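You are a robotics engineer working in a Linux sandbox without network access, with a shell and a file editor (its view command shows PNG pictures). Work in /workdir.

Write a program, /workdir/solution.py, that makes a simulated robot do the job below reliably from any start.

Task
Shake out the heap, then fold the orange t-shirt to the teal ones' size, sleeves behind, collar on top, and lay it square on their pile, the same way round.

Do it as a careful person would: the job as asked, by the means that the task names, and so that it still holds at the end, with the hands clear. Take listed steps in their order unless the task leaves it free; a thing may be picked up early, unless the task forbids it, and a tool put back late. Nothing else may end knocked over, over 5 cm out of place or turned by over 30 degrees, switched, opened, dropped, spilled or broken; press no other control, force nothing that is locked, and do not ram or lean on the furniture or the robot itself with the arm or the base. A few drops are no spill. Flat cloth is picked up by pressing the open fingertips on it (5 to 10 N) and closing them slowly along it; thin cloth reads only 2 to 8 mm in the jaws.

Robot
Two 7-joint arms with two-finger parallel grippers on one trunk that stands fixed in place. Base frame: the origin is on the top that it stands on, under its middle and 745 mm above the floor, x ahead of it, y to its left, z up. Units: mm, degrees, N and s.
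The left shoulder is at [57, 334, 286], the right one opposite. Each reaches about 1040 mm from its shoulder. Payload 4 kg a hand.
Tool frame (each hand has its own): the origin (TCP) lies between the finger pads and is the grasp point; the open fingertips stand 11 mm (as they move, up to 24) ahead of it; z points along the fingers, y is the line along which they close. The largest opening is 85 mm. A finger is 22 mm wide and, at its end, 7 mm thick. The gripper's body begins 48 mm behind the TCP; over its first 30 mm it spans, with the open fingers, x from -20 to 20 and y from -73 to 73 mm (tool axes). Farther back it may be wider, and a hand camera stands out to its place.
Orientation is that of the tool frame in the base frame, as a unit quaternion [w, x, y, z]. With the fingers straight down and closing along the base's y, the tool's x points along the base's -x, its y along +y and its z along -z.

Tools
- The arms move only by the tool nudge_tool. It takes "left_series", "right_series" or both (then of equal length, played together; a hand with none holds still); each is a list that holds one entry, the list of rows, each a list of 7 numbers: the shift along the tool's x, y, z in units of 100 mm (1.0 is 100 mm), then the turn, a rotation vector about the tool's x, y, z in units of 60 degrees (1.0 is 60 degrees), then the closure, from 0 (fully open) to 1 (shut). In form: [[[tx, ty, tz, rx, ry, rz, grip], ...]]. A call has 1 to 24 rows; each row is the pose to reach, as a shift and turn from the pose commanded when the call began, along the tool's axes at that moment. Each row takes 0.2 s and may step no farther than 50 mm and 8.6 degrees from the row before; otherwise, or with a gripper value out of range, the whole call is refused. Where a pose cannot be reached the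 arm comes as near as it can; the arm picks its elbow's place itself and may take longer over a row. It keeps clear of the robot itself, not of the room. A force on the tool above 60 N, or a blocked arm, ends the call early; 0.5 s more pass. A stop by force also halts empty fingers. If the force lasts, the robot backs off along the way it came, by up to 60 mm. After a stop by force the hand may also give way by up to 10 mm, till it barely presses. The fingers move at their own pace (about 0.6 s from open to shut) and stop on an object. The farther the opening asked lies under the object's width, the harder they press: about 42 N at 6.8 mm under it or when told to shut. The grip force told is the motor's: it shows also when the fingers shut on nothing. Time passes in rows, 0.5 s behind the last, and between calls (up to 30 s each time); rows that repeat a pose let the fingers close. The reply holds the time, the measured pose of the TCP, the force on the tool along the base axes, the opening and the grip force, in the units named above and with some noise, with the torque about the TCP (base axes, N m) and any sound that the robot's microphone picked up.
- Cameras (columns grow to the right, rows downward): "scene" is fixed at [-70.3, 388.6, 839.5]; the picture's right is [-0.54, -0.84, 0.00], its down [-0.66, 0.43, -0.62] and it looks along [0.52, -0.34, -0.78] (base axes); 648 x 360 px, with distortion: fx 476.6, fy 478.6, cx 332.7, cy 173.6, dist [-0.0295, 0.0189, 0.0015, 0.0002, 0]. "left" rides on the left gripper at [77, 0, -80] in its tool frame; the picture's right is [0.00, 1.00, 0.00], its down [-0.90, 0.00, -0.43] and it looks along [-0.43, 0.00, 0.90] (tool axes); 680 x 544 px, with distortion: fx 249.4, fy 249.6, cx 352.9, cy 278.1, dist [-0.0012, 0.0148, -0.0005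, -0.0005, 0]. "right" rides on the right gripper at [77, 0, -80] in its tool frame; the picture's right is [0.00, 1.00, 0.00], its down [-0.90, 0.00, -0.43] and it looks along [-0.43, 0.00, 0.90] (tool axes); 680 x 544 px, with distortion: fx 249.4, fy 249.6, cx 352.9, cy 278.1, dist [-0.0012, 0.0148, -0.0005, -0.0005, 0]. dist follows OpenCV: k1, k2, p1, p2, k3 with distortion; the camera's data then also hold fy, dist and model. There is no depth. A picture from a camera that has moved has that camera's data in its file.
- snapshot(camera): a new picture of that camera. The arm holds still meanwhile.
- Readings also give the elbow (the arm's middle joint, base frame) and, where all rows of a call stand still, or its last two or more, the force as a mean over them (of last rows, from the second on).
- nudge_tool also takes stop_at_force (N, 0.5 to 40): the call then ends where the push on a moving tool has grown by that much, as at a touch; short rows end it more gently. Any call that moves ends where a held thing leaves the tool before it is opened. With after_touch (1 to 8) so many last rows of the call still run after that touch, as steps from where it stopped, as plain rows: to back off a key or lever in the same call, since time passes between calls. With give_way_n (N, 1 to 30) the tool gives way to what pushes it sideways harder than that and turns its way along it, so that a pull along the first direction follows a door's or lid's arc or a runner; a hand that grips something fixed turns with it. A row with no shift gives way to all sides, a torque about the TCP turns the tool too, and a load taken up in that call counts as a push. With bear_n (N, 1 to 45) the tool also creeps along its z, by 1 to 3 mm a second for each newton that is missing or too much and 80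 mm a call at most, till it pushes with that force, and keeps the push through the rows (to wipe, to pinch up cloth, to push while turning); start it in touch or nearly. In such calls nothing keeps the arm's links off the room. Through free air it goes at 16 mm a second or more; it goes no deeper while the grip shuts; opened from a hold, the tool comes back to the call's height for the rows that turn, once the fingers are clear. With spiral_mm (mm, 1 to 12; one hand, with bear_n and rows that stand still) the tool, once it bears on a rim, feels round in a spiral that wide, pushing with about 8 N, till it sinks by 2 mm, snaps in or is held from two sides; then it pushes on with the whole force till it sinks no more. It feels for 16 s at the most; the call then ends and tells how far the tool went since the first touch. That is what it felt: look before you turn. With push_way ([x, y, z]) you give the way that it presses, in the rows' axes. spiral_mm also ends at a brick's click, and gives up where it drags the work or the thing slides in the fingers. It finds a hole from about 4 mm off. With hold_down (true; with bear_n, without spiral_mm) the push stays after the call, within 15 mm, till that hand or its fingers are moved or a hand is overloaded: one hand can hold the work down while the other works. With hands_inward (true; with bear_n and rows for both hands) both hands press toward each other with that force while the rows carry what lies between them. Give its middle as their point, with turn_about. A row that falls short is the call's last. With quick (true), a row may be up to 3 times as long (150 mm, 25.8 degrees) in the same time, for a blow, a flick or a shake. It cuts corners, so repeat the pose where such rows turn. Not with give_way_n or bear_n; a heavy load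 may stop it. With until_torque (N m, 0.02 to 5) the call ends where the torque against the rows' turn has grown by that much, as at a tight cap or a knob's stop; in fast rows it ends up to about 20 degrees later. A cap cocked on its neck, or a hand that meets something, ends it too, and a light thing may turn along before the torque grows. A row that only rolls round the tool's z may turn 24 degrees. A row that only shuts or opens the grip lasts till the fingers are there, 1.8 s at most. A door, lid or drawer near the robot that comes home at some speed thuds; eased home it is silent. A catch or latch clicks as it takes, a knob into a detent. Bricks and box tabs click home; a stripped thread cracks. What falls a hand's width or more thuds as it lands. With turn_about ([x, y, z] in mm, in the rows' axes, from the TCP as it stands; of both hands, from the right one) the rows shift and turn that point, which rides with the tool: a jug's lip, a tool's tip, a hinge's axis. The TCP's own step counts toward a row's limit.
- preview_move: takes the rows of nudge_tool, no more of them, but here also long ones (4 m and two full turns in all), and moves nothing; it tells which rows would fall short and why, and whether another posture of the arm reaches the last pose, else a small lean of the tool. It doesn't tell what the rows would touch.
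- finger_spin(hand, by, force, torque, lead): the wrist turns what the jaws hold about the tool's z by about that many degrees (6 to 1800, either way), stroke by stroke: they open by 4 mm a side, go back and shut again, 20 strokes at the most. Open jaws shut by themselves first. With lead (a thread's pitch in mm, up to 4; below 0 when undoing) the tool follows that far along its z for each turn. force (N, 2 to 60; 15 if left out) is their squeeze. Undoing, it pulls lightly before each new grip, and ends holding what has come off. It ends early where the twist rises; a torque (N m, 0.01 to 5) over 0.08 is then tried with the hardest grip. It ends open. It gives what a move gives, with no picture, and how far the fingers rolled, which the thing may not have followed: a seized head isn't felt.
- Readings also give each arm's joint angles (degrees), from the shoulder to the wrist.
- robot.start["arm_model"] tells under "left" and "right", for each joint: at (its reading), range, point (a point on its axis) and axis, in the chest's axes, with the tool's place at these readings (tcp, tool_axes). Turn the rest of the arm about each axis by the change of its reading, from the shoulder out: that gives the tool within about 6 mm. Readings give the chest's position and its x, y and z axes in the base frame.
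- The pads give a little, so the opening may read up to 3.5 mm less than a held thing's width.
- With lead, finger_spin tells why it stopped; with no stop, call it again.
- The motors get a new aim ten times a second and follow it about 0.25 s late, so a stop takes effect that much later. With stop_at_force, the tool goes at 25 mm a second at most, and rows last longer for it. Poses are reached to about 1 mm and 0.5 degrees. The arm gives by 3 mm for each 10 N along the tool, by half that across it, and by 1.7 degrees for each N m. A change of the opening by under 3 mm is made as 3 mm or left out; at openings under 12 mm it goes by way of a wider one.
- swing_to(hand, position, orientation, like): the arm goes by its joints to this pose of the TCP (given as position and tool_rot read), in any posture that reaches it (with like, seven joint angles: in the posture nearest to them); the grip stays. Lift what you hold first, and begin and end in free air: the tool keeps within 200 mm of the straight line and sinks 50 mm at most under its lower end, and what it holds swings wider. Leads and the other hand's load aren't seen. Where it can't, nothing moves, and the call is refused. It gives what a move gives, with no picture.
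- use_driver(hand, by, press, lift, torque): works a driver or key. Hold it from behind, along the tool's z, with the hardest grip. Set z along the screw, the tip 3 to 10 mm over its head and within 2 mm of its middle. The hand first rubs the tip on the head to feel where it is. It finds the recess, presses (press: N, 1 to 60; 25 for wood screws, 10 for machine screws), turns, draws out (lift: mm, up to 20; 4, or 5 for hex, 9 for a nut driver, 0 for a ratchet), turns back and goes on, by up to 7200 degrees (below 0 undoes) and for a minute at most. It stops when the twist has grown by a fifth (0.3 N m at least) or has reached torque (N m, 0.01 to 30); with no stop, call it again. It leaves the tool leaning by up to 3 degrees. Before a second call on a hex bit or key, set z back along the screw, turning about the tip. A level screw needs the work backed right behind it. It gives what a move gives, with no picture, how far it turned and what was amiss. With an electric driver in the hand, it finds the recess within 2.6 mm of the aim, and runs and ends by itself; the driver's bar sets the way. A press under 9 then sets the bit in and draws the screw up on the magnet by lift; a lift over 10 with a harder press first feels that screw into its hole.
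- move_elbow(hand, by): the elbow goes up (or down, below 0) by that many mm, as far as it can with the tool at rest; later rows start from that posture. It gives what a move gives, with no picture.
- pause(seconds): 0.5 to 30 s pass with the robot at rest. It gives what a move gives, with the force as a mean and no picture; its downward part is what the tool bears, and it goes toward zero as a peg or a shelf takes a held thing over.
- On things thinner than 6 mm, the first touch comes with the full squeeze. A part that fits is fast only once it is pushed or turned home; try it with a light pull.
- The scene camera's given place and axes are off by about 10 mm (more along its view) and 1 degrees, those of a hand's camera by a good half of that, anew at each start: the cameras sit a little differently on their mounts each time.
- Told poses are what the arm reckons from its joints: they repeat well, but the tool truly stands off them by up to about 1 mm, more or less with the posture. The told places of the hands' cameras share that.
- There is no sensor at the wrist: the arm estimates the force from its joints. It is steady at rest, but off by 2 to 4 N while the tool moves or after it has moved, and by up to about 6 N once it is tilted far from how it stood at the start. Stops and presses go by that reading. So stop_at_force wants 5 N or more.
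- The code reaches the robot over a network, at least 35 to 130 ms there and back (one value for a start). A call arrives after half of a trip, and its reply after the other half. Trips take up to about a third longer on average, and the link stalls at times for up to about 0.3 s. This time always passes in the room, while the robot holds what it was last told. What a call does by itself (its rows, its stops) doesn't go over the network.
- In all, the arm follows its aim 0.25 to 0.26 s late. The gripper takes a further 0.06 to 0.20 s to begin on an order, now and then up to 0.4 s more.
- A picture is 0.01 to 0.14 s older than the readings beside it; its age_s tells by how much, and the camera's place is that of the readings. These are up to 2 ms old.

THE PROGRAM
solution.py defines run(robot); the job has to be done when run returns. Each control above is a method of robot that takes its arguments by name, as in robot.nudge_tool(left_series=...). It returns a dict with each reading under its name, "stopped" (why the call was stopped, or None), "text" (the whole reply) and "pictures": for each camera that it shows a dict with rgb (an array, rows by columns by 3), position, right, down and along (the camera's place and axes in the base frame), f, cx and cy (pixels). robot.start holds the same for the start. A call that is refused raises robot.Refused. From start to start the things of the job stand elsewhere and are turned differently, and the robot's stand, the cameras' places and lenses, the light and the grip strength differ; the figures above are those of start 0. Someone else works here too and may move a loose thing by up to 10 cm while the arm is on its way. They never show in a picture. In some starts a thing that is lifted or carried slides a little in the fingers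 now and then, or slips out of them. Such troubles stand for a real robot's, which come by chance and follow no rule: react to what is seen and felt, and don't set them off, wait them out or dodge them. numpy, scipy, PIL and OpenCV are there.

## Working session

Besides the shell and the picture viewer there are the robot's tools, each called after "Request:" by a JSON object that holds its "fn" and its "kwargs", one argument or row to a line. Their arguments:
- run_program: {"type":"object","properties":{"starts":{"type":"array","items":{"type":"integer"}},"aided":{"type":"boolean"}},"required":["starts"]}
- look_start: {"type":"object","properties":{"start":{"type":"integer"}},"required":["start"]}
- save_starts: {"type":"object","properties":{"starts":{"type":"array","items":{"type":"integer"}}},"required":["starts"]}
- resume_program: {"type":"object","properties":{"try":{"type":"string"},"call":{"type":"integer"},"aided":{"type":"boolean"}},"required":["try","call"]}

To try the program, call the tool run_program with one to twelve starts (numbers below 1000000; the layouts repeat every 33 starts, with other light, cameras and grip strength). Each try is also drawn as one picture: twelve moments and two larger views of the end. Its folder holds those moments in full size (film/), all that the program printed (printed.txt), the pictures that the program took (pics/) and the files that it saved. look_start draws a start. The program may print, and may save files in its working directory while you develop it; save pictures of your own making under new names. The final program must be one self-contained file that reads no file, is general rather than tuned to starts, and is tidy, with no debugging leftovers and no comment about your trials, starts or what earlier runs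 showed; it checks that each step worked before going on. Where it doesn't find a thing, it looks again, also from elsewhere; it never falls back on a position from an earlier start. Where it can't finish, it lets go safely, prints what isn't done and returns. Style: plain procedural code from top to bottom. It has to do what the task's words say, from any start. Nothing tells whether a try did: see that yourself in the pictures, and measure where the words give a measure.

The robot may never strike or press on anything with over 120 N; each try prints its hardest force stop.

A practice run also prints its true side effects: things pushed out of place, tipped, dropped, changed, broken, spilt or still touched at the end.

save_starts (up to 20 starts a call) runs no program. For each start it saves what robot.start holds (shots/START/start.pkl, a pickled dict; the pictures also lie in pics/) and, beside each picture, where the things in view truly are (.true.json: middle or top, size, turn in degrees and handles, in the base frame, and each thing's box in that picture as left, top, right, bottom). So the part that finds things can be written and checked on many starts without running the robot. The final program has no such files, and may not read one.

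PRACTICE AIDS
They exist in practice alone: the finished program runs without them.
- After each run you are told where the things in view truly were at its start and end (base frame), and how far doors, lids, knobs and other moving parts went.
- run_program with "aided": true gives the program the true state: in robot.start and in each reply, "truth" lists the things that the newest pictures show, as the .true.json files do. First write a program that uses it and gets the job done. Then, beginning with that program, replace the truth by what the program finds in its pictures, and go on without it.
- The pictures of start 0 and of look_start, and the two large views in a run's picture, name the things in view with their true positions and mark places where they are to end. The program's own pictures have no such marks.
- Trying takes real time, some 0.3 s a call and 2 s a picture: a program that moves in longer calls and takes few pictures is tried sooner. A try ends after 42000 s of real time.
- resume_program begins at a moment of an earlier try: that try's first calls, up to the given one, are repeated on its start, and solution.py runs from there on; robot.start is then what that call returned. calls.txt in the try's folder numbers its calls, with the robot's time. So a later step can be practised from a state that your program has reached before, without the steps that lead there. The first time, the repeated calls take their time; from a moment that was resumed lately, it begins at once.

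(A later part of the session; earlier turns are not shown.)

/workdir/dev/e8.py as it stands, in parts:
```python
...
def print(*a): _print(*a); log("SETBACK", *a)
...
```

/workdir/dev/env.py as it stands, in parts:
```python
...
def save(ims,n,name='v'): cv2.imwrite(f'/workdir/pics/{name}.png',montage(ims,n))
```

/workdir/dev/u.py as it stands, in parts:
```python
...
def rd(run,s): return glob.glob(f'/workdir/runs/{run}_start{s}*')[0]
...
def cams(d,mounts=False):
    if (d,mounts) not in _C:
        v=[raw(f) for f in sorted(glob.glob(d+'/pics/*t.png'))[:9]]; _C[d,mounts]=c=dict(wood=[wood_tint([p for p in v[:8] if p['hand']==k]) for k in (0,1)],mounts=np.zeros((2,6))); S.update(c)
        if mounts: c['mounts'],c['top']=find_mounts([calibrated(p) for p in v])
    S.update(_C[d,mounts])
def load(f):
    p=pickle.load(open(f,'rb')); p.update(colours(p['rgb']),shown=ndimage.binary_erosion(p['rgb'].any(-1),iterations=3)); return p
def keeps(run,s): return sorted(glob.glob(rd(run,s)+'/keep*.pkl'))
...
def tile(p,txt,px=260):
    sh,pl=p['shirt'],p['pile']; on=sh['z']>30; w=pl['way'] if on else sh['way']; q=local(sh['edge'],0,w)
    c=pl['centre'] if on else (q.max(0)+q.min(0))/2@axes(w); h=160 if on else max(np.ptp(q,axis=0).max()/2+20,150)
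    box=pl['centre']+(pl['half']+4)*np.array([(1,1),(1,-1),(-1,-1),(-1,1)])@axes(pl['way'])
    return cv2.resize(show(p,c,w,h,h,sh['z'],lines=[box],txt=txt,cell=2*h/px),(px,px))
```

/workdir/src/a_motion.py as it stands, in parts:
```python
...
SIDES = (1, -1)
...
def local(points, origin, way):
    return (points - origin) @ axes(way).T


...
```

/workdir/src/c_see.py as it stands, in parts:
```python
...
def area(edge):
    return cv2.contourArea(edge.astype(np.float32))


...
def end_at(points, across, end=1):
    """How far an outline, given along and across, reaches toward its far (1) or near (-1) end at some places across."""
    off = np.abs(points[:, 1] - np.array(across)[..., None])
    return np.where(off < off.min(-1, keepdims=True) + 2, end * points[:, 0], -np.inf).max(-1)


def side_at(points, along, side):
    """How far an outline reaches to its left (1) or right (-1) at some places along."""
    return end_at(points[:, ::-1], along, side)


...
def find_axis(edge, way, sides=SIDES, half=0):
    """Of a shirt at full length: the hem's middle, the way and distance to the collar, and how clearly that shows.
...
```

```bash
cd /workdir && cat src/e_cloth.py src/f_run.py
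```

```text
# ---------------------------------------------------------------- holding the shirt

def both(at, rows, opening=0):
    """Mirrored pairs of poses, closing along the way, from rows of along, across, z and the wrists' lean along."""
    return [[at(along, s * across, z, 90, opening, (lean, 0)) for s in SIDES] for along, across, z, lean in rows]


def leaving(pair, away):
    """Pairs of poses in which the open hands stroke off from a pair, each by its shift, and rise."""
    return [[alter(q, np.add(by, (0, 0, up)), opening=30) for q, by in zip(pair, away)] for up in (0, 110)]


def shift(way, along, across=0, up=4):
    return [*((along, across) @ axes(way)), up]


def take(path):
    """Pinch the shirt from the first pair of a path to the second; gives the rest as the hands can follow it."""
    path = np.array(path)
    path[:3, :, 2] += S["pile"]["top"] * (pile_distance(path[1]) < 10)
    pairs = approach(path)
    for k in np.nonzero(pairs[1, :, 6] == 0)[0]:
        check_unmoved(k, S["shirt"]["pic"], "orange", S["shirt"]["z"])
        if pile_distance(pairs[1, k]) < 10:
            pairs[:2, k, 2] = touch(k, pairs[0, k])
    pinch(*pairs[:2])
    return pairs[2:]


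def lay(pairs, halt=0):
    """Carry what is pinched along a path, with a halt after so many pairs, and leave it by the last two."""
    if halt:
        track(pairs[:halt])
        check_held()
    track(pairs[halt:-2])
    let_go(pairs[-2:])


def set_down():
    """After a setback: lower what still hangs from the hands onto the free part of the table, let go and rise."""
    holding = [k for k, q in enumerate(S["aim"]) if q[6] == 0 and q[2] > 130 and reading(k, "finger_gap") > 1]
    try:
        if holding:
            half = np.clip(length(S["aim"][0, :2] - S["aim"][1, :2]) / 2, 70, 110)
            hem, way = S["room"]
            at = frame(hem - np.mean([SIDES[k] for k in holding]) * 50 * unit(way + 90), way)
            track(onward(both(at, [(120, half, S["aim"][:, 2].max(), 0), (260, half, 70, 0)])))
    except Setback as trouble:
        print(f"Could not lower the shirt: {trouble}.")
    try:
        let_go([[alter(q, back=np.clip(150 - q[2], 5, 120), opening=max(q[6], 30)) for q in S["aim"]]])
    except Setback as trouble:
        print(f"Could not draw back: {trouble}.")


def laying_out(half, drop):
    """The path that lays down a shirt which hangs so far from the hands, with its lower edge near the robot."""
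    hem, way = spread_room(2 * half, drop)
    near = min(half, 190)
    path = both(frame(hem, way), [(-60, half, drop + 70, 0), (-20, half, drop + 42, 0), (40, half - 5, drop, 0),
                                  (drop - 65, near, 120, 0), (drop, near, 55, 0)])
    expect(hem + (drop / 2 + 25) * unit(way), way, 390, 5)
    return path + leaving(path[-1], [shift(way, 10, s * 12, 10) for s in SIDES])


# ---------------------------------------------------------------- how the shirt lies

def coverage():
    """The shirt's area, counted in folded ones."""
    return area(S["shirt"]["edge"]) / area(S["pile"]["edge"])


def corners(end):
    """The left and right corner at the shirt's far (1) or near (-1) end, and the way square to the line between them."""
    way = S["shirt"]["way"]
    for _ in range(2):
        found = np.array([extreme(S["shirt"]["edge"], way + s * (90 - 45 * end)) for s in SIDES])
        way += wrap(heading(found[0] - found[1]) - 90 - way)
    return found, way


def far_ends():
    """The two ends of the shirt to shake it by, the left one first: of a spread shirt, its sleeves."""
    edge = S["shirt"]["edge"]
    if coverage() > 1.6:
        return np.array([extreme(edge, S["shirt"]["way"] + s * 75, 12) for s in SIDES])
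    way = max(S["table"][0][0] + np.arange(-65, 115), key=lambda a: np.ptp(edge @ unit(a + 90)))
    for _ in range(5):
        way = heading(extreme(edge, way + 90, 22) - extreme(edge, way - 90, 22)) - 90
    return np.array([extreme(edge, way + s * 107, 12) for s in SIDES])


def body(side=0):
    """The hem's middle, the way, the length and the outline of a shirt at full length, judged without the given side."""
    edge = S["shirt"]["edge"]
    half = S["shirt"]["waist"] if side > 0 else S["pile"]["half"][1]
    hem, way, tall, collar = find_axis(edge, S["shirt"]["way"], [-side] if side else SIDES, half)
    require(tall > 3.4 * S["pile"]["half"][0] and collar > 3, "the shirt does not lie at full length")
    return hem, way, tall, local(edge, hem, way)


def band():
    return find_band(S["shirt"]["edge"], S["shirt"]["way"])


def is_spread():
    hem, _ = corners(-1)
    return coverage() > 1.75 and 2.93 < length(hem[0] - hem[1]) / S["pile"]["half"][1] < 3.9


def is_flat():
    _, _, tall, points = body()
    halves = np.array([side_at(points, [70, 110, 150, 190, tall - 90], s) for s in SIDES])
    S["shirt"]["waist"] = halves[:, :2].mean()
    halves /= S["pile"]["half"][1]
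    return coverage() > 3.33 and halves.min() > 1.48 and halves[:, :3].max() < 2.05


def is_side_folded(side):
    _, _, tall, points = body(side)
    off = side_at(points, np.linspace(40, tall - 45, 12), side) - S["pile"]["half"][1]
    return off.max() < 19


def is_folded():
    _, _, tall, halves = band()
    along, across = 2 * S["pile"]["half"]
    widths = halves.sum(0) - across
    return -24 < tall - along < 45 and -24 < widths.min() and widths.max() < 38


def is_on_pile():
    centre, way, tall, halves = band()
    pile = S["pile"]
    points = local(S["shirt"]["edge"], pile["centre"], pile["way"])
    beyond = np.array([points.max(0), -points.min(0)]) - pile["half"] - ROUNDING
    return (is_folded() and np.abs(beyond).max() < 21 and np.abs(beyond.sum(0)).max() < 25
            and abs(wrap(way - pile["way"])) < 7)


def collar_shows():
    """Whether the front of the collar lies on top, in the middle of the near end."""
    centre, way, _, _ = band()
    collar, _ = find_collar(local(S["shirt"]["edge"], centre, way + 180))
    return abs(collar[1]) < 25 and neckline(S["shirt"]["pic"], centre - collar @ axes(way), way, S["shirt"]["z"]) > 0.045


# ---------------------------------------------------------------- the steps; each may be told to bite deeper

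def shake_out(deeper):
    """Lift the shirt by two far ends, draw them apart, shake it, and lay it down with its lower edge near the robot."""
    ends, air = far_ends(), frame(np.array([390, 0]), S["room"][1] / 2)
    way, half = wrap(heading(ends[0] - ends[1]) - 90), length(ends[0] - ends[1]) / 2 - 6 - deeper
    drop = np.clip(-local(S["shirt"]["edge"], ends.mean(0), way)[:, 0].min() - 15, 225, 380)
    heap, widest, z = frame(ends.mean(0), way), 2.38 * S["pile"]["half"][1], max(320, drop + 40)
    path = [[heap(0, s * half, 0, 90, opening, (0, s * 15)) for s in SIDES] for opening in (45, 0)]
    half = min(half + 20, widest - 10)
    pairs = take(path + both(heap, [(0, half, 130, 0)]) + both(air, [(0, half, z + 50, 0), (0, widest, z + 30, 0)]))
    track(pairs[:2])
    check_held()
    try:
        track(pairs[2:], 10, stop_at_force=6)
        half = widest
    except Setback:
        half = length(S["aim"][0, :2] - S["aim"][1, :2]) / 2 - 12
    check_held()
    low, high = onward(both(air, [(0, half - 4, z, 0), (0, half - 8, min(z + 110, 490), 0)]))
    track([low] + [high, high, low, low] * 3, 140)
    check_held()
    lay(onward(laying_out(half, drop)), 1)


def lay_flat(deeper):
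    """Lift the shirt by the corners of its hem and draw it toward the robot onto the table, so that it lies face down."""
    found, way = corners(-1)
    now, half = frame(found.mean(0), way), length(found[0] - found[1]) / 2 - 14
    hem, way = S["room"]
    path = both(now, [(12 + deeper, half, -1, 0)], 45) + both(now, [(12 + deeper, half, -1, 0), (30, half, 70, 0)])
    path += both(frame(hem, way), [(330, half, 400, 0), (480, half, 445, 0), (427, half, 417, 0), (362, half, 373, 0),
                                   (197, half, 190, 0), (60, half, 42, -10), (20, half, 15, -25)])
    pairs = take(path + leaving(path[-1], [shift(way, -25, s * 5) for s in SIDES]))
    expect(hem + 207 * unit(way), way, 390, 5)
    lay(pairs, 3)


def fold_side(deeper, side):
    """Fold the left (1) or right (-1) side over the back, at the hem and at the sleeve, or where it still sticks out."""
    hem, way, tall, points = body(side)
    at, half = frame(hem, way), S["pile"]["half"][1]
    corner = extreme(points[points[:, 0] < 120], side * 135)
    cuff = extreme(points[points[:, 0] > tall / 2], side * 84, 8)
    places = [(corner[0] + 16, half - 8, 35, 4), (cuff[0], half + 4.5 - 2.5 * side, 55, -4)]
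    if side_at(points, [corner[0] + 16, cuff[0]], side).min() < half + 16:
        places = [(np.clip(extreme(points, side * 90, 8)[0], 16, tall - 40), half, 35, 4)]
    paths = []
    for along, crease, stroke, up in places:
        grip = side_at(points, along, side) - 26 - deeper / 2
        radius = max(grip - crease, 8)
        poses = [at(along, side * (grip + 20), -1, opening=40), at(along, side * grip, -1)]
        poses += [at(along, side * (grip - radius * (1 - np.cos(t))), max(0.85 * radius * np.sin(t), 18 - 2 * side),
                     lean=(0, -side * 20 * t / np.pi)) for t in np.radians([35, 75, 120, 180])]
        paths.append(poses + [q for q, in leaving(poses[-1:], [shift(way, 0, -side * stroke, up)])])
    if len(paths) == 2:
        pairs = take(np.swapaxes(paths, 0, 1))
    else:
        pairs = take(alone(easiest([(k, paths[0], 0) for k in (0, 1)]), paths[0]))
    expect(hem + (tall / 2, -50 * (side > 0)) @ axes(way), way, 340, 7)
    lay(pairs)


def fold_in_half(deeper):
    """Fold the hem over the back toward the collar, to the length of the folded ones."""
    centre, way, tall, halves = band()
    require(tall > 3.4 * S["pile"]["half"][0], "the shirt does not lie at full length")
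    at, across = frame(centre, way), (halves[:, 0] - 17) * SIDES
    grips = 15 + deeper - end_at(local(S["shirt"]["edge"], centre, way), across, -1)
    droop = 0.5 * max(past_edges(at(tall / 2, 0, 0)).max(), 0)
    crease = tall / 2 + droop - 2 * S["pile"]["half"][0] - 22
    path = [[at(a, b, 0, 90, opening) for a, b in zip(grips, across)] for opening in (45, 0)]
    for t in np.radians([30, 65, 100, 140, 180]):
        path.append([at(crease - r * np.cos(t), b, max(0.85 * r * np.sin(t), 32), 90, 0, (30 * t / np.pi, 0))
                     for r, b in zip(crease - grips, across)])
    pairs = take(path + leaving(path[-1], [shift(way, 20)] * 2))
    expect(centre + (crease + 125) * unit(way), way, 300, 15)
    lay(pairs)


def lay_on_pile(deeper):
    """Lift the folded shirt by its fold, so that its front faces the robot, and draw it onto the pile, collar first."""
    centre, way, tall, halves = band()
    see_pile()
    pile, end = S["pile"], S["shirt"]["fold"]
    now, then = frame(centre, way), frame(pile["centre"], way + wrap(pile["way"] - way))
    grip, half = end * (tall / 2 - 13 - deeper), halves[:, 0 if end < 0 else -1].mean() - 20
    top, last = pile["top"] + 7, pile["half"][0] - 24
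    clear = top + max(tall, 2 * pile["half"][0]) - 28
    path = both(now, [(grip, half, 3, 0)], 50)
    path += both(now, [(grip, half, 3, 0), (grip - 15 * end, half, 90, 0), (grip - 110 * end, half, clear + 35, 0)])
    path += both(then, [(last - 250, half, clear + 28, 0), (last - 200, half, clear, 0), (last - 135, half, clear - 45, 10),
                        (last - 35, half, top + 48, 25), (last, half, top + 15, 30)])
    pairs = take(path + leaving(path[-1], [shift(pile["way"], 25)] * 2))
    S["shirt"]["fold"] = 1
    expect(pile["centre"], pile["way"], 300, 18)
    lay(pairs, 3)


def straighten(deeper):
    """Undo the fold in half: lift the shirt by its shoulders and lay it face down at full length."""
    found, way = corners(-S["shirt"]["fold"])
    at, half = frame(found.mean(0), way), max(length(found[0] - found[1]) / 2 - 16, 68)
    inward = S["shirt"]["fold"] * (12 + deeper)
    path = both(at, [(inward, half, 1, 0)], 45) + both(at, [(inward, half, 1, 0), (2 * inward, half, 90, 0), (8 * inward, half, 330, 0)])
    lay(take(path + laying_out(half, 365)), 3)


# ---------------------------------------------------------------- the job

def perform(step, *arguments):
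    """Do a step, let go safely if it fails, and look at what came of it."""
    try:
        step(*arguments)
    except Setback as trouble:
        print(f"{step.__name__}: {trouble}.")
        set_down()
    see_shirt()


def holds(check, *arguments):
    try:
        return check(*arguments)
    except Setback:
        return False


def achieve(check, step, tries, *arguments):
    """Repeat a step, biting a little deeper each time, until its check holds; tells whether it does."""
    for attempt in range(tries):
        if not holds(check, *arguments):
            perform(step, 5 * attempt, *arguments)
    return holds(check, *arguments)


def spread_flat():
    perform(shake_out, 0 if coverage() < 1.6 else 6)
    return achieve(is_spread, shake_out, 2) and achieve(is_flat, lay_flat, 2)


def fold_and_stack():
    """Fold the flat shirt and lay it on the pile; gives what is not done, or None."""
    S["shirt"]["fold"] = 0
    if not all(achieve(is_side_folded, fold_side, 3, side) for side in SIDES):
        return "the shirt's sides are not folded in"
    S["shirt"]["fold"] = -1
    if not achieve(is_folded, fold_in_half, 2):
        return "the shirt is not folded to size"
    for attempt in range(3):
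        if is_folded() and not is_on_pile():
            perform(lay_on_pile, 3 * attempt)
    return None if is_on_pile() else "the shirt does not lie square on the pile"


def do_shirt():
    """Take the shirt from heap to pile, going back as far as needed after a mishap; gives what is not done, or None."""
    undone = "the shirt is not spread flat"
    while undone and S["now"]["time"] < S["start"] + PATIENCE:
        S["shirt"]["fold"] = 0
        undone = fold_and_stack() if spread_flat() else "the shirt is not spread flat"
        if undone and S["shirt"]["fold"]:
            perform(straighten, 0)
            undone = fold_and_stack()
    return undone or (None if collar_shows() else "the collar is not seen in the middle on top")


def run(robot):
    home = None
    try:
        get_bearings(robot)
        *S["room"], (centre, way, effort) = flat_room(S["shirt"]["centre"])
        if effort:
            home = S["pile"]["centre"], S["pile"]["way"]
            move_tray(centre, way)
            S["room"] = flat_room()[:2]
        undone = do_shirt()
    except Setback as trouble:
        undone = trouble
    if undone:
        print(f"Not done: {undone}.")
    if home and not put_tray_back(*home):
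        print("Not done: the tray is not back in its place.")
```

```bash
cd /workdir && cat dev/e8.py dev/hook.py dev/mk2.sh dev/dry2.py dev/ed.py
```

```text
_perform, _see_shirt, _slide, _setdown, _print = perform, see_shirt, slide_tray, set_down, print
def print(*a): _print(*a); log("SETBACK", *a)
def perform(step, *a):
    S["tag"] = {"shake_out": "shake", "lay_flat": "flat", "fold_in_half": "half", "lay_on_pile": "pile", "straighten": "straighten"}.get(step.__name__) or ("left" if a[1] > 0 else "right")
    log("STEP", S["tag"]); _perform(step, *a)
def slide_tray(*a):
    log("STEP", "tray"); log("REP tray", S["pile"]["centre"].round(), "to", a[0].round()); _slide(*a)
def see_shirt():
    _see_shirt(); tag = S.get("tag", "heap"); sh = S["shirt"]; keep(sh["pic"]); out = [tag, "t %.0f cov %.2f" % (S["now"]["time"], coverage())]
    try:
        if tag == "heap": out += [S["pile"]["half"].round(), S["pile"]["top"], S["table"][1]]
        if tag == "shake": c, _ = corners(-1); out += ["hem %.0f edge %.0f" % (length(c[0] - c[1]), past_edges(sh["edge"]).max())]
        if tag in ("flat", "left", "right", "straighten"):
            hem, way, tall, p = body({"left": 1, "right": -1}.get(tag, 0))
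            out += ["tall %.0f edge %.0f" % (tall, past_edges(sh["edge"]).max())] + [side_at(p, np.linspace(40, tall - 45, 5), s).round().tolist() for s in SIDES]
        if tag in ("half", "pile"):
            c, way, tall, h = band(); out += ["tall %.0f" % tall, h.sum(0)[::2].round().tolist()]
        if tag == "pile":
            pl = S["pile"]; p = local(sh["edge"], pl["centre"], pl["way"])
            out += ["beyond", (np.array([p.max(0), -p.min(0)]) - pl["half"] - 4).T.round().tolist(), round(wrap(way - pl["way"]), 1), is_on_pile(), collar_shows()]
    except Setback as e: out += [e]
    log("REP", *out)
_run = run
def run(robot):
    try: _run(robot)
    except Exception as e:
        import traceback; log("CRASH", traceback.format_exc()); _print("CRASH", repr(e)[:150])

import time as _t, json as _j
_T0=_t.time(); _call=call; _LOG=open("log.txt","w")
def log(*a):
    _LOG.write(" ".join(map(str,a))+"\n"); _LOG.flush()
def call(name,**kw):
    try: r=_call(name,**kw)
    except Exception as e:
        log("REFUSED",name,e); raise
    S["n"]=S.get("n",0)+1
    if r.get("truth"):
        S.setdefault("truth",{})
        for t in r["truth"]:
            n=t["name"].split()[0]
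            if n!="folded" or t["centre"][2]>25: S["truth"][n]=t
    ex=[l for l in r["text"].split("\n") if not l.startswith(("time","left_","right_","chest","left joints","right joints"))]
    if name=="preview_move": log(S["n"],name,r["text"][:400].replace("\n"," | ")); return r
    if name=="snapshot":
        log(S["n"],name,kw["camera"],"TRUTH",_j.dumps(r.get("truth"))); return r
    n=S["now"]
    log(S["n"],name,"t=%.1f real %.0f"%(n["time"],_t.time()-_T0),*[f'| {np.round(measured(k)[:6]).astype(int).tolist()} g {n[h+"_finger_gap"]} F {np.round(n[h+"_wrist_force"]).astype(int).tolist()} sw {swivel(k):.0f} j {np.round(n[h+"_joint angles"]).astype(int).tolist()}' for k,h in enumerate(HANDS)],*(["!!",ex] if ex else []))
    return r
def swivel(k):
    reach = behind(measured(k), TIP + HAND) - SHOULDERS[k]
    a, b = np.cross(reach, reading(k, "elbow") - SHOULDERS[k]), np.cross(reach, [0, 0, 1])
    return np.degrees(np.arctan2(length(np.cross(a, b)), a @ b))
import pickle as _p
def keep(pic):
    S["kept"]=S.get("kept",0)+1
    _p.dump(dict({k:pic[k] for k in ("rgb","lens","place","axes")},truth=S.get("truth"),n=S["n"],pile={k:v for k,v in S["pile"].items() if k!="pic"},shirt={k:v for k,v in S["shirt"].items() if k!="pic"},tag=S.get("tag","heap")),open("keep%02d.pkl"%S["kept"],"wb"))
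_ec=elbows_clear
def elbows_clear(keys):
    ok=_ec(keys)
    if not ok: log("ELBOW",np.round(np.array(keys)[-1]).tolist())
    return ok
#!/bin/sh
# usage: mk2.sh extra files (relative to /workdir)
cd /workdir; cat src/a_motion.py dev/hook.py src/b_plan.py src/c_see.py src/d_steps.py src/e_cloth.py src/f_run.py "$@" > solution.py; python3 -m py_compile solution.py && wc solution.py
import sys,pickle,json,numpy as np,time,cv2,os,traceback
from scipy.spatial.transform import Rotation as Rot
os.chdir('/tmp'); W='/workdir/'
L=json.load(open(W+'dev/layouts.json')); verbose='-v' in sys.argv
def mir(h): return np.array(h+[(a,-b) for a,b in h[::-1]],float)
FLAT=[(-10,160),(240,160),(235,195),(330,200),(385,132),(425,55),(405,10)]
STRIP=[(-10,86),(406,92),(425,55),(405,10)]
BUND=mir([(110,80),(100,90),(-85,90),(-110,55),(-90,10)])
for st in [int(a) for a in sys.argv[1:] if a[0]!='-']:
    G={}; exec(compile(open(W+'solution.py').read(),'solution.py','exec'),G); S=G['S']; o=L[str(st)]; axes=G['axes']; unit=G['unit']
    things=json.load(open(W+f'shots/{st}/pics/000_scene.true.json'))['things']
    class R:
        class Refused(Exception): pass
        def __init__(s):
            st0=pickle.load(open(W+f'shots/{st}/start.pkl','rb')); s.now={k:v for k,v in st0.items() if k!='pictures'}; s.now['text']=''; s.tag='start'; s.worst={}
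            s.pile=[np.array(o['tray']),o['yaw']-90]; e=np.array(o['ends'])
            s.cloth=e.mean(0)+np.array([(-5,118),(-62,38),(-88,-8),(-38,-72),(0,-118),(85,-112),(110,0),(80,70)])@axes(G['heading'](e[0]-e[1])-90)
            s.now['truth']=[dict(name='orange',centre=o['heap']+[30],own_corners=[[0,0,0]]*2+[p+[0] for p in o['ends']],corners=[[0,0,0]]*4,neck=[0,0,0],top_z=0,lies_open=0),dict(name='folded',centre=o['tray']+[36],yaw=o['yaw']),dict(name='linen',centre=o['tray']+[6])]
            s.start=dict(s.now,pictures={h:s.shot(h) for h in ('left','right')})
        def pose(s,h): return np.array(s.now[h+'_position'],float),Rot.from_quat(np.roll(s.now[h+'_tool_rot'],-1))
        def shot(s,h):
            p,r=s.pose(h); c=p+r.apply([77,0,-80]); A=r.apply([[0,1,0],[-.9026,0,-.4305],[-.4305,0,.9026]])
            u,v=np.meshgrid((np.arange(680)-353)/249.,(np.arange(544)-278)/249.); d=np.stack([u,v,1+0*u],-1).astype(np.float32)@A.astype(np.float32)
            im=np.full((544,680,3),120,np.uint8); f,l=o['front']-10,o['left']-12
            for poly,z,col in ((np.array([(f,l),(f,l-1090),(f-800,l-1090),(f-800,l)])@axes(o['a']),0,(125,95,70)),(s.pile[0]+mir([(145,125),(-145,125)])@axes(s.pile[1]),10,(175,140,105)),(s.pile[0]+BUND@axes(s.pile[1]),36,(50,120,120)),(s.cloth,getattr(s,'z',4),(200,120,45))):
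                m=np.zeros((2000,2000),np.uint8); cv2.fillPoly(m,[np.round(poly+1000).astype(np.int32)],1)
                at=(c[:2]+d[...,:2]*(z-c[2])/np.minimum(d[...,2:],-.01)+1000).astype(np.float32); k=cv2.remap(m,at,None,0)>0
                im[k]=np.array(col)*(1+.06*(np.sin(at[k][:,:1]**2/9000)*np.sin(at[k][:,1:]**2/11000)>0.3))
            return dict(rgb=im,position=c,right=A[0],down=A[1],along=A[2],f=249,cx=353,cy=278)
        def put(s,k,p,r,gap=None):
            h=G['HANDS'][k]; s.now=dict(s.now); s.now[h+'_position']=p; s.now[h+'_tool_rot']=np.roll(r.as_quat(),1)
            if gap is not None: s.now[h+'_finger_gap']=max(gap,3)
            S['now']=s.now; q=G['measured'](k); s.now[h+'_joint angles']=np.array(G['arm'](k,q)[1]); return q
        def nudge_tool(s,**kw):
            lim=3 if kw.get('quick') else 1; P=[s.pose(h) for h in G['HANDS']]; n=len(kw['left_series'][0]); assert n<=24
            for h in G['HANDS']:
                rows=np.vstack([np.zeros(7),kw[h+'_series'][0]]); r=Rot.from_rotvec(rows[:,3:6]*60,degrees=True)
                assert np.linalg.norm(np.diff(rows[:,:3],axis=0),axis=1).max()<=.5*lim and np.degrees((r[:-1].inv()*r[1:]).magnitude()).max()<=8.6*lim,'row too long'
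            for i in range(n):
                q=[]
                for k,h in enumerate(G['HANDS']):
                    w=np.array(kw[h+'_series'][0][i]); q.append(s.put(k,P[k][0]+P[k][1].apply(w[:3]*100),P[k][1]*Rot.from_rotvec(w[3:6]*60,degrees=True),85*(1-w[6])))
                if 'table' in S:
                    a,b=[G['arm_strain'](k,q[k],0) for k in (0,1)]
                    s.worst[s.tag]=np.maximum(s.worst.get(s.tag,0),[a[1],b[1],G['crowding'](a[0],b[0],0),np.hypot(*q[0][4:6]),np.hypot(*q[1][4:6])])
            if '-t' in sys.argv: print(s.tag,n,np.round(q).astype(int).tolist(),np.round(s.worst.get(s.tag,0)).tolist())
            s.now['time']+=.6+.2*n; return s.now
        def swing_to(s,hand,position,orientation,like):
            s.now=dict(s.now); s.now[hand+'_joint angles']=like; s.put(G['HANDS'].index(hand),position,Rot.from_quat(np.roll(orientation,-1))); return s.now
        def pause(s,seconds): return s.now
        def preview_move(s,**kw): return {'text':'ok'}
        def snapshot(s,camera): return dict(s.now,pictures={camera:s.shot(camera) if camera!='scene' else None})
        def after(s):
            t=s.tag; F=lambda p:S['room'][0]+p@axes(S['room'][1]); m=(s.pose('left')[0]+s.pose('right')[0])[:2]/2
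            if t in('start','tray'): s.pile=[S['pile']['centre'],S['pile']['way']]
            if t=='shake': o_,w=G['spread_room'](433,225); s.cloth=o_+mir([(0,158),(200,158),(200,220),(270,220)])@axes(w)
            if t=='flat': s.cloth=F(mir(FLAT)); s.sides=0
            if t in('left','right'): s.sides+=1; s.cloth=F(np.array(STRIP+[(a,-b) for a,b in (FLAT if s.sides==1 else STRIP)[::-1]]))
            if t=='half': s.cloth=F(-BUND+(300,0))
            if t=='pile' or (t=='tray' and getattr(s,'z',0)): s.cloth=s.pile[0]+BUND@axes(s.pile[1]); s.z=55; s.tag='tray'
    r=R(); lg=G['let_go']
    real=G.get('log',lambda *a:0)
    def log(*a):
        real(*a)
        if a[0]=='CRASH': print(a[1][-900:])
        if str(a[0]).startswith('STEP'): r.tag=' '.join(a).split()[1]
        if verbose and not isinstance(a[0],int): print(*[str(x)[:150] for x in a])
    def let_go(*a,**k): lg(*a,**k); r.after()
    G.update(log=log,let_go=let_go)
    t=time.process_time()
    try: G['run'](r)
    except Exception: print(traceback.format_exc()[-900:])
    print(st,'cpu %.0f t %.0f'%(time.process_time()-t,r.now['time']),' '.join(k+str(np.round(v).astype(int).tolist()).replace(' ','') for k,v in r.worst.items()))
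def sub(s,a,b):
    assert s.count(a)==1,(s.count(a),a); return s.replace(a,b)
def cut(s,a,b,new):
    i=s.index(a); j=s.index(b,i) if b else len(s); return s[:i]+new+s[j:]
```

```bash
cd /workdir && cat dev/w.py && cat dev/u.py && python3 dev/w.py 014 6 300 165,167,168,172,176,180:heap,shake,flat,right,half,pile
```

```text
# usage: RUN cols px start:idx|tag,... ; kept top views
exec(open('/workdir/dev/u.py').read())
ims=[]
for a in sys.argv[4:]:
    ss,ii=a.split(':')
    for s in ss.split(','):
      for i in ii.split(','):
        p=load(keeps(sys.argv[1],s)[int(i)]) if i.lstrip('-').isdigit() else last(sys.argv[1],s,i)
        if p: ims.append(tile(p,f'{s}:{i} '+p['tag'],int(sys.argv[3])))
save(ims,int(sys.argv[2]))
exec(open('/workdir/dev/env.py').read())
import pickle
def rd(run,s): return glob.glob(f'/workdir/runs/{run}_start{s}*')[0]
_C={}
def raw(f): return picture(int('right' in f.split('/')[-1]),loadpic(f))
def cams(d,mounts=False):
    if (d,mounts) not in _C:
        v=[raw(f) for f in sorted(glob.glob(d+'/pics/*t.png'))[:9]]; _C[d,mounts]=c=dict(wood=[wood_tint([p for p in v[:8] if p['hand']==k]) for k in (0,1)],mounts=np.zeros((2,6))); S.update(c)
        if mounts: c['mounts'],c['top']=find_mounts([calibrated(p) for p in v])
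    S.update(_C[d,mounts])
def load(f):
    p=pickle.load(open(f,'rb')); p.update(colours(p['rgb']),shown=ndimage.binary_erosion(p['rgb'].any(-1),iterations=3)); return p
def keeps(run,s): return sorted(glob.glob(rd(run,s)+'/keep*.pkl'))
def last(run,s,tag):
    fs=[f for f in keeps(run,s) if pickle.load(open(f,'rb'))['tag']==tag]
    return load(fs[-1]) if fs else None
def tile(p,txt,px=260):
    sh,pl=p['shirt'],p['pile']; on=sh['z']>30; w=pl['way'] if on else sh['way']; q=local(sh['edge'],0,w)
    c=pl['centre'] if on else (q.max(0)+q.min(0))/2@axes(w); h=160 if on else max(np.ptp(q,axis=0).max()/2+20,150)
    box=pl['centre']+(pl['half']+4)*np.array([(1,1),(1,-1),(-1,-1),(-1,1)])@axes(pl['way'])
    return cv2.resize(show(p,c,w,h,h,sh['z'],lines=[box],txt=txt,cell=2*h/px),(px,px))
```

View /workdir/pics/v.png

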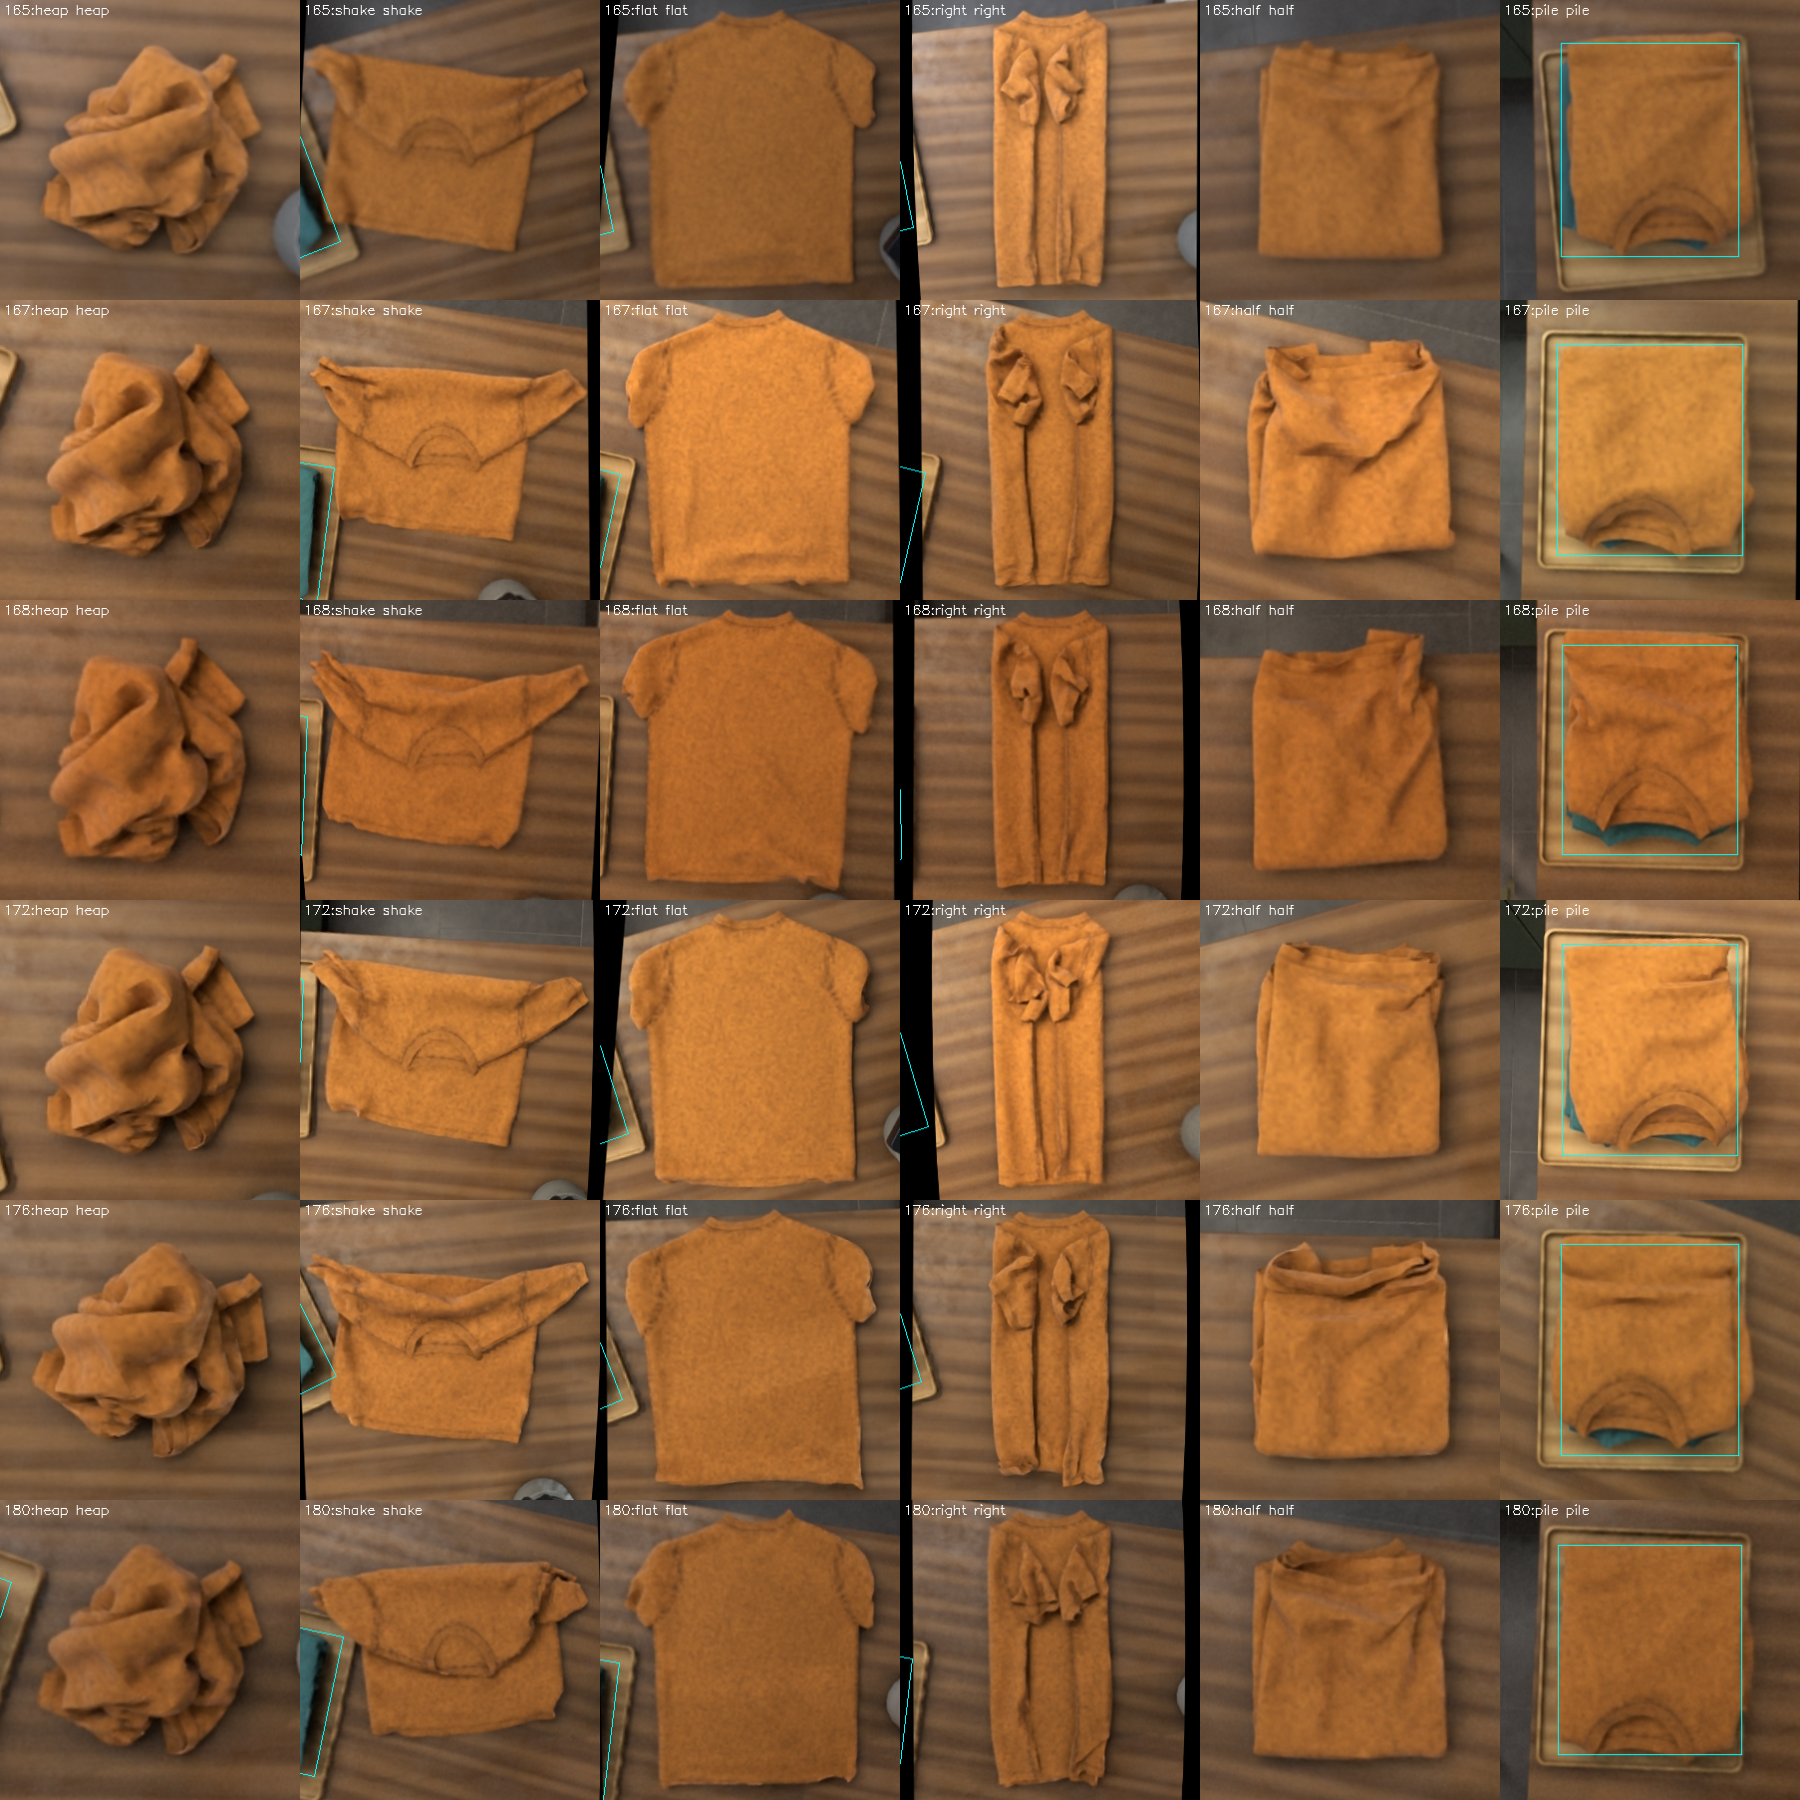

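```bash
cd /workdir && cat dev/env.py && cat > dev/n1.py <<'EOF'
exec(open('/workdir/dev/u.py').read())
ims=[]
for s in (165,167,168,169,170,172,176,180,182,187,188,190):
    d=rd('014',s); cams(d)
    for f in keeps('014',s):
        p=load(f)
        if p['tag']!='flat': continue
        sh=p['shirt']; e=sh['edge']
        hem,way,tall,cl=find_axis(e,sh['way'],SIDES,91); q=local(e,hem,way)
        if tall<330: continue
        print(s,f[-6:-4],'tall %.0f cov %.2f collar %.0f edge %.0f'%(tall,area(e)/36300,cl,0),'hem',(-end_at(q,[140,110,70,0,-70,-110,-140],-1)).round().tolist(),'w',[side_at(q,[15,40,70,150],t).round().tolist() for t in SIDES])
        if s in (170,182,188,187,190,169) and len(ims)<8: ims.append(tile(p,f'{s}:{f[-6:-4]}',300))
save(ims,4)
EOF
OMP_NUM_THREADS=1 python3 dev/n1.py
```

```text
import sys,glob,time,re; sys.path.insert(0,'/workdir/dev')
from util import loadpic,montage,json,top
for _f in sorted(glob.glob('/workdir/src/*.py')): exec(compile(open(_f).read(),_f,'exec'))
L=json.load(open('/workdir/dev/layouts.json'))
def truths(d):
    T={}
    for l in open(d+'/log.txt'):
        if 'TRUTH' in l:
            for t in json.loads(l.split('TRUTH')[1]) or []:
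                n=t['name'].split()[0]
                if n!='folded' or t['centre'][2]>25: T[n]=t
    return T
def pics(d): return [(int('right' in f),picture(loadpic(f))) for f in sorted(glob.glob(d+'/pics/*t.png'))]
def show(pic,c,way,al,ac,z,lines=(),dots=(),txt='',cell=2.0):
    im=np.ascontiguousarray(seen_at(pic,pic['rgb'],grid(c,way,al,ac,cell),z)[::-1,::-1,::-1])
    px=lambda P:np.round((np.array([al,ac])-(np.array(P)[...,:2]-c)@axes(way).T)[...,::-1]/cell).astype(np.int32)
    for l,col in zip(lines,[(255,255,0),(0,255,0),(255,0,255),(255,255,255)]*3): cv2.polylines(im,[px(l)],True,col,1)
    for d in dots: cv2.circle(im,tuple(px(d).tolist()),3,(255,0,0),-1)
    cv2.putText(im,txt,(3,14),0,0.45,(255,255,255),1); return im
def save(ims,n,name='v'): cv2.imwrite(f'/workdir/pics/{name}.png',montage(ims,n))
165 03 tall 429 cov 3.78 collar 14 edge 0 hem [-1.0, -1.0, -2.0, 0.0, 3.0, 7.0, 5.0] w [[154.0, 159.0, 160.0, 162.0], [160.0, 159.0, 159.0, 160.0]]
167 03 tall 425 cov 3.70 collar 15 edge 0 hem [-5.0, 7.0, 2.0, -1.0, 5.0, 2.0, -1.0] w [[152.0, 155.0, 156.0, 161.0], [156.0, 156.0, 157.0, 158.0]]
168 03 tall 436 cov 3.87 collar 16 edge 0 hem [-1.0, -0.0, -2.0, 0.0, 15.0, 14.0, 2.0] w [[158.0, 159.0, 160.0, 161.0], [157.0, 158.0, 159.0, 161.0]]
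170 13 tall 393 cov 3.41 collar 16 edge 0 hem [19.0, 12.0, 4.0, -3.0, -8.0, -12.0, -14.0] w [[134.0, 155.0, 158.0, 160.0], [153.0, 151.0, 155.0, 166.0]]
172 03 tall 436 cov 3.77 collar 15 edge 0 hem [11.0, 13.0, 7.0, -0.0, 5.0, 7.0, 10.0] w [[150.0, 160.0, 160.0, 162.0], [158.0, 160.0, 159.0, 158.0]]
176 04 tall 412 cov 3.67 collar 16 edge 0 hem [3.0, -2.0, -2.0, 0.0, -5.0, -14.0, -17.0] w [[161.0, 160.0, 160.0, 164.0], [155.0, 157.0, 159.0, 162.0]]
180 03 tall 423 cov 3.64 collar 20 edge 0 hem [-4.0, 1.0, 1.0, 0.0, 0.0, 9.0, 8.0] w [[154.0, 155.0, 155.0, 161.0], [153.0, 155.0, 156.0, 157.0]]
182 03 tall 431 cov 3.79 collar 17 edge 0 hem [12.0, 9.0, 3.0, -0.0, 4.0, 8.0, 8.0] w [[158.0, 159.0, 161.0, 162.0], [161.0, 158.0, 159.0, 161.0]]
187 03 tall 392 cov 3.50 collar 6 edge 0 hem [3.0, 3.0, 1.0, 0.0, -3.0, 0.0, -3.0] w [[157.0, 149.0, 148.0, 159.0], [148.0, 150.0, 150.0, 158.0]]
188 03 tall 416 cov 3.57 collar 11 edge 0 hem [-11.0, -8.0, -3.0, 0.0, 1.0, 4.0, -2.0] w [[150.0, 151.0, 153.0, 155.0], [154.0, 153.0, 155.0, 158.0]]
190 03 tall 408 cov 3.61 collar 12 edge 0 hem [17.0, 10.0, -1.0, 0.0, 5.0, -6.0, -11.0] w [[136.0, 159.0, 161.0, 164.0], [151.0, 161.0, 161.0, 162.0]]
```

View /workdir/pics/v.png

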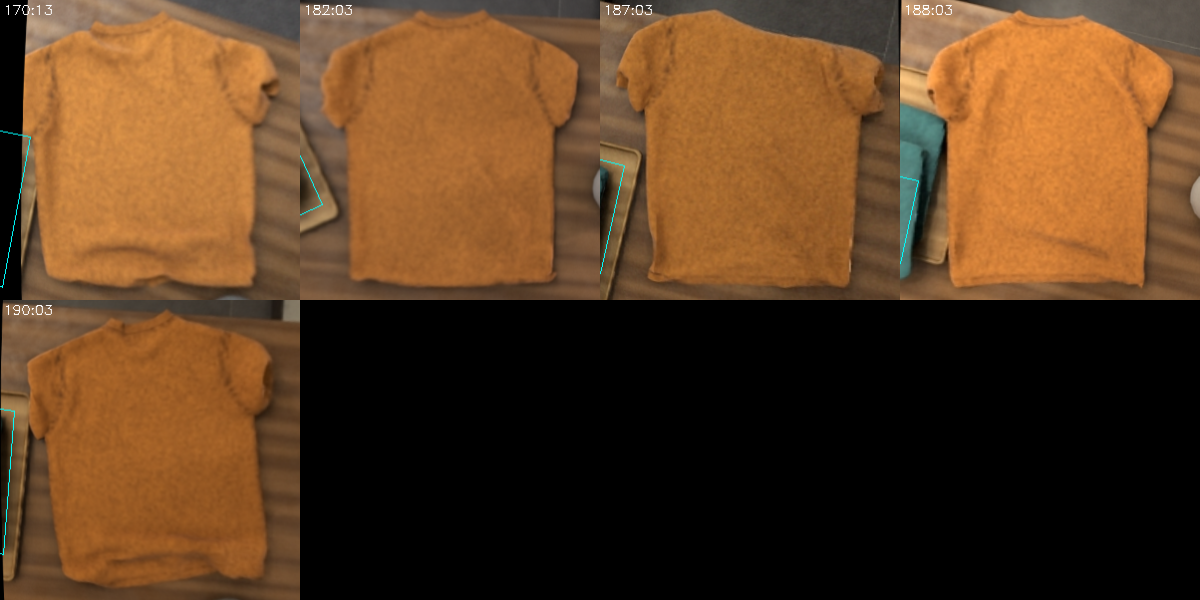

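```bash
cd /workdir; for s in 165 167 168 172 176 180 182 188; do echo $s; grep -h "^REP \(heap\|right\|half\|pile\)" runs/014_start${s}*/log.txt | cut -c5-170 | sed 's/\.0//g; s/cov [0-9.]* //' | head -5; done; ls runs/014_start165*; tail -5 runs/014_start165*/printed.txt
```

```text
165
heap t 52 [110.  91.] 37 [390. 720. 410. 370.]
right t 188 tall 432 edge 6 [88, 93, 93, 93, 95] [81, 84, 85, 84, 85]
half t 215 tall 213 [180, 176, 174, 177, 177]
pile t 256 tall 230 [185, 192, 189, 187, 182] beyond [[8, -3], [-8, 15]] 4.2 True True
167
heap t 54 [109.  95.] 38 [490. 570. 310. 525.]
right t 207 tall 429 edge 10 [93, 93, 99, 101, 93] [85, 95, 95, 94, 94]
half t 240 tall 214 [199, 198, 197, 194, 181]
pile t 273 tall 228 [185, 208, 200, 197, 201] beyond [[0, 2], [3, 10]] 0.1 True True
168
heap t 51 [108.  90.] 47 [490. 625. 320. 480.]
right t 198 tall 440 edge 2 [87, 92, 95, 97, 96] [91, 90, 90, 87, 86]
half t 230 tall 231 [191, 187, 181, 184, 161]
pile t 259 tall 221 [191, 200, 189, 184, 184] beyond [[15, -21], [-0, 16]] 1.5 True True
172
heap t 60 [109.  90.] 42 [440. 670. 360. 425.]
right t 198 tall 438 edge -14 [89, 93, 96, 98, 95] [78, 80, 79, 78, 88]
half t 218 tall 210 [178, 183, 178, 177, 178]
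pile t 246 tall 224 [175, 190, 182, 172, 170] beyond [[5, -6], [-5, 11]] 6.1 True False
176
heap t 50 [109.  91.] 44 [540. 675. 265. 420.]
right t 182 tall 413 edge -1 [86, 93, 94, 95, 91] [86, 90, 89, 89, 92]
half t 213 tall 212 [190, 193, 193, 191, 187]
pile t 246 tall 226 [195, 213, 208, 193, 187] beyond [[10, -10], [10, 13]] -0 True True
180
heap t 56 [108.  95.] 36 [540. 515. 255. 570.]
right t 224 tall 427 edge -1 [89, 96, 96, 96, 94] [85, 96, 94, 91, 94]
half t 254 tall 217 [190, 188, 186, 189, 188]
pile t 288 tall 233 [193, 205, 205, 195, 194] beyond [[3, 5], [2, 10]] -2.4 True True
182
heap t 50 [110.  91.] 45 [540. 670. 265. 425.]
right t 179 tall 435 edge -0 [90, 91, 91, 91, 85] [76, 89, 93, 93, 91]
half t 201 tall 212 [188, 181, 178, 178, 174]
pile t 242 tall 248 [178, 186, 190, 184, 184] beyond [[13, -6], [18, -1]] -6.7 True True
188
heap t 57 [109.  94.] 33 [490. 520. 305. 555.]
right t 212 tall 414 edge 7 [91, 98, 98, 92, 95] [79, 94, 94, 91, 91]
half t 232 tall 218 [191, 185, 182, 181, 182]
pile t 273 tall 230 [187, 193, 198, 196, 185] beyond [[4, 0], [-10, 14]] 2.9 True True
calls.txt
film
film.png
keep01.pkl
keep02.pkl
keep03.pkl
keep04.pkl
keep05.pkl
keep06.pkl
keep07.pkl
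log.txt
pics
printed.txt
solution.py
```

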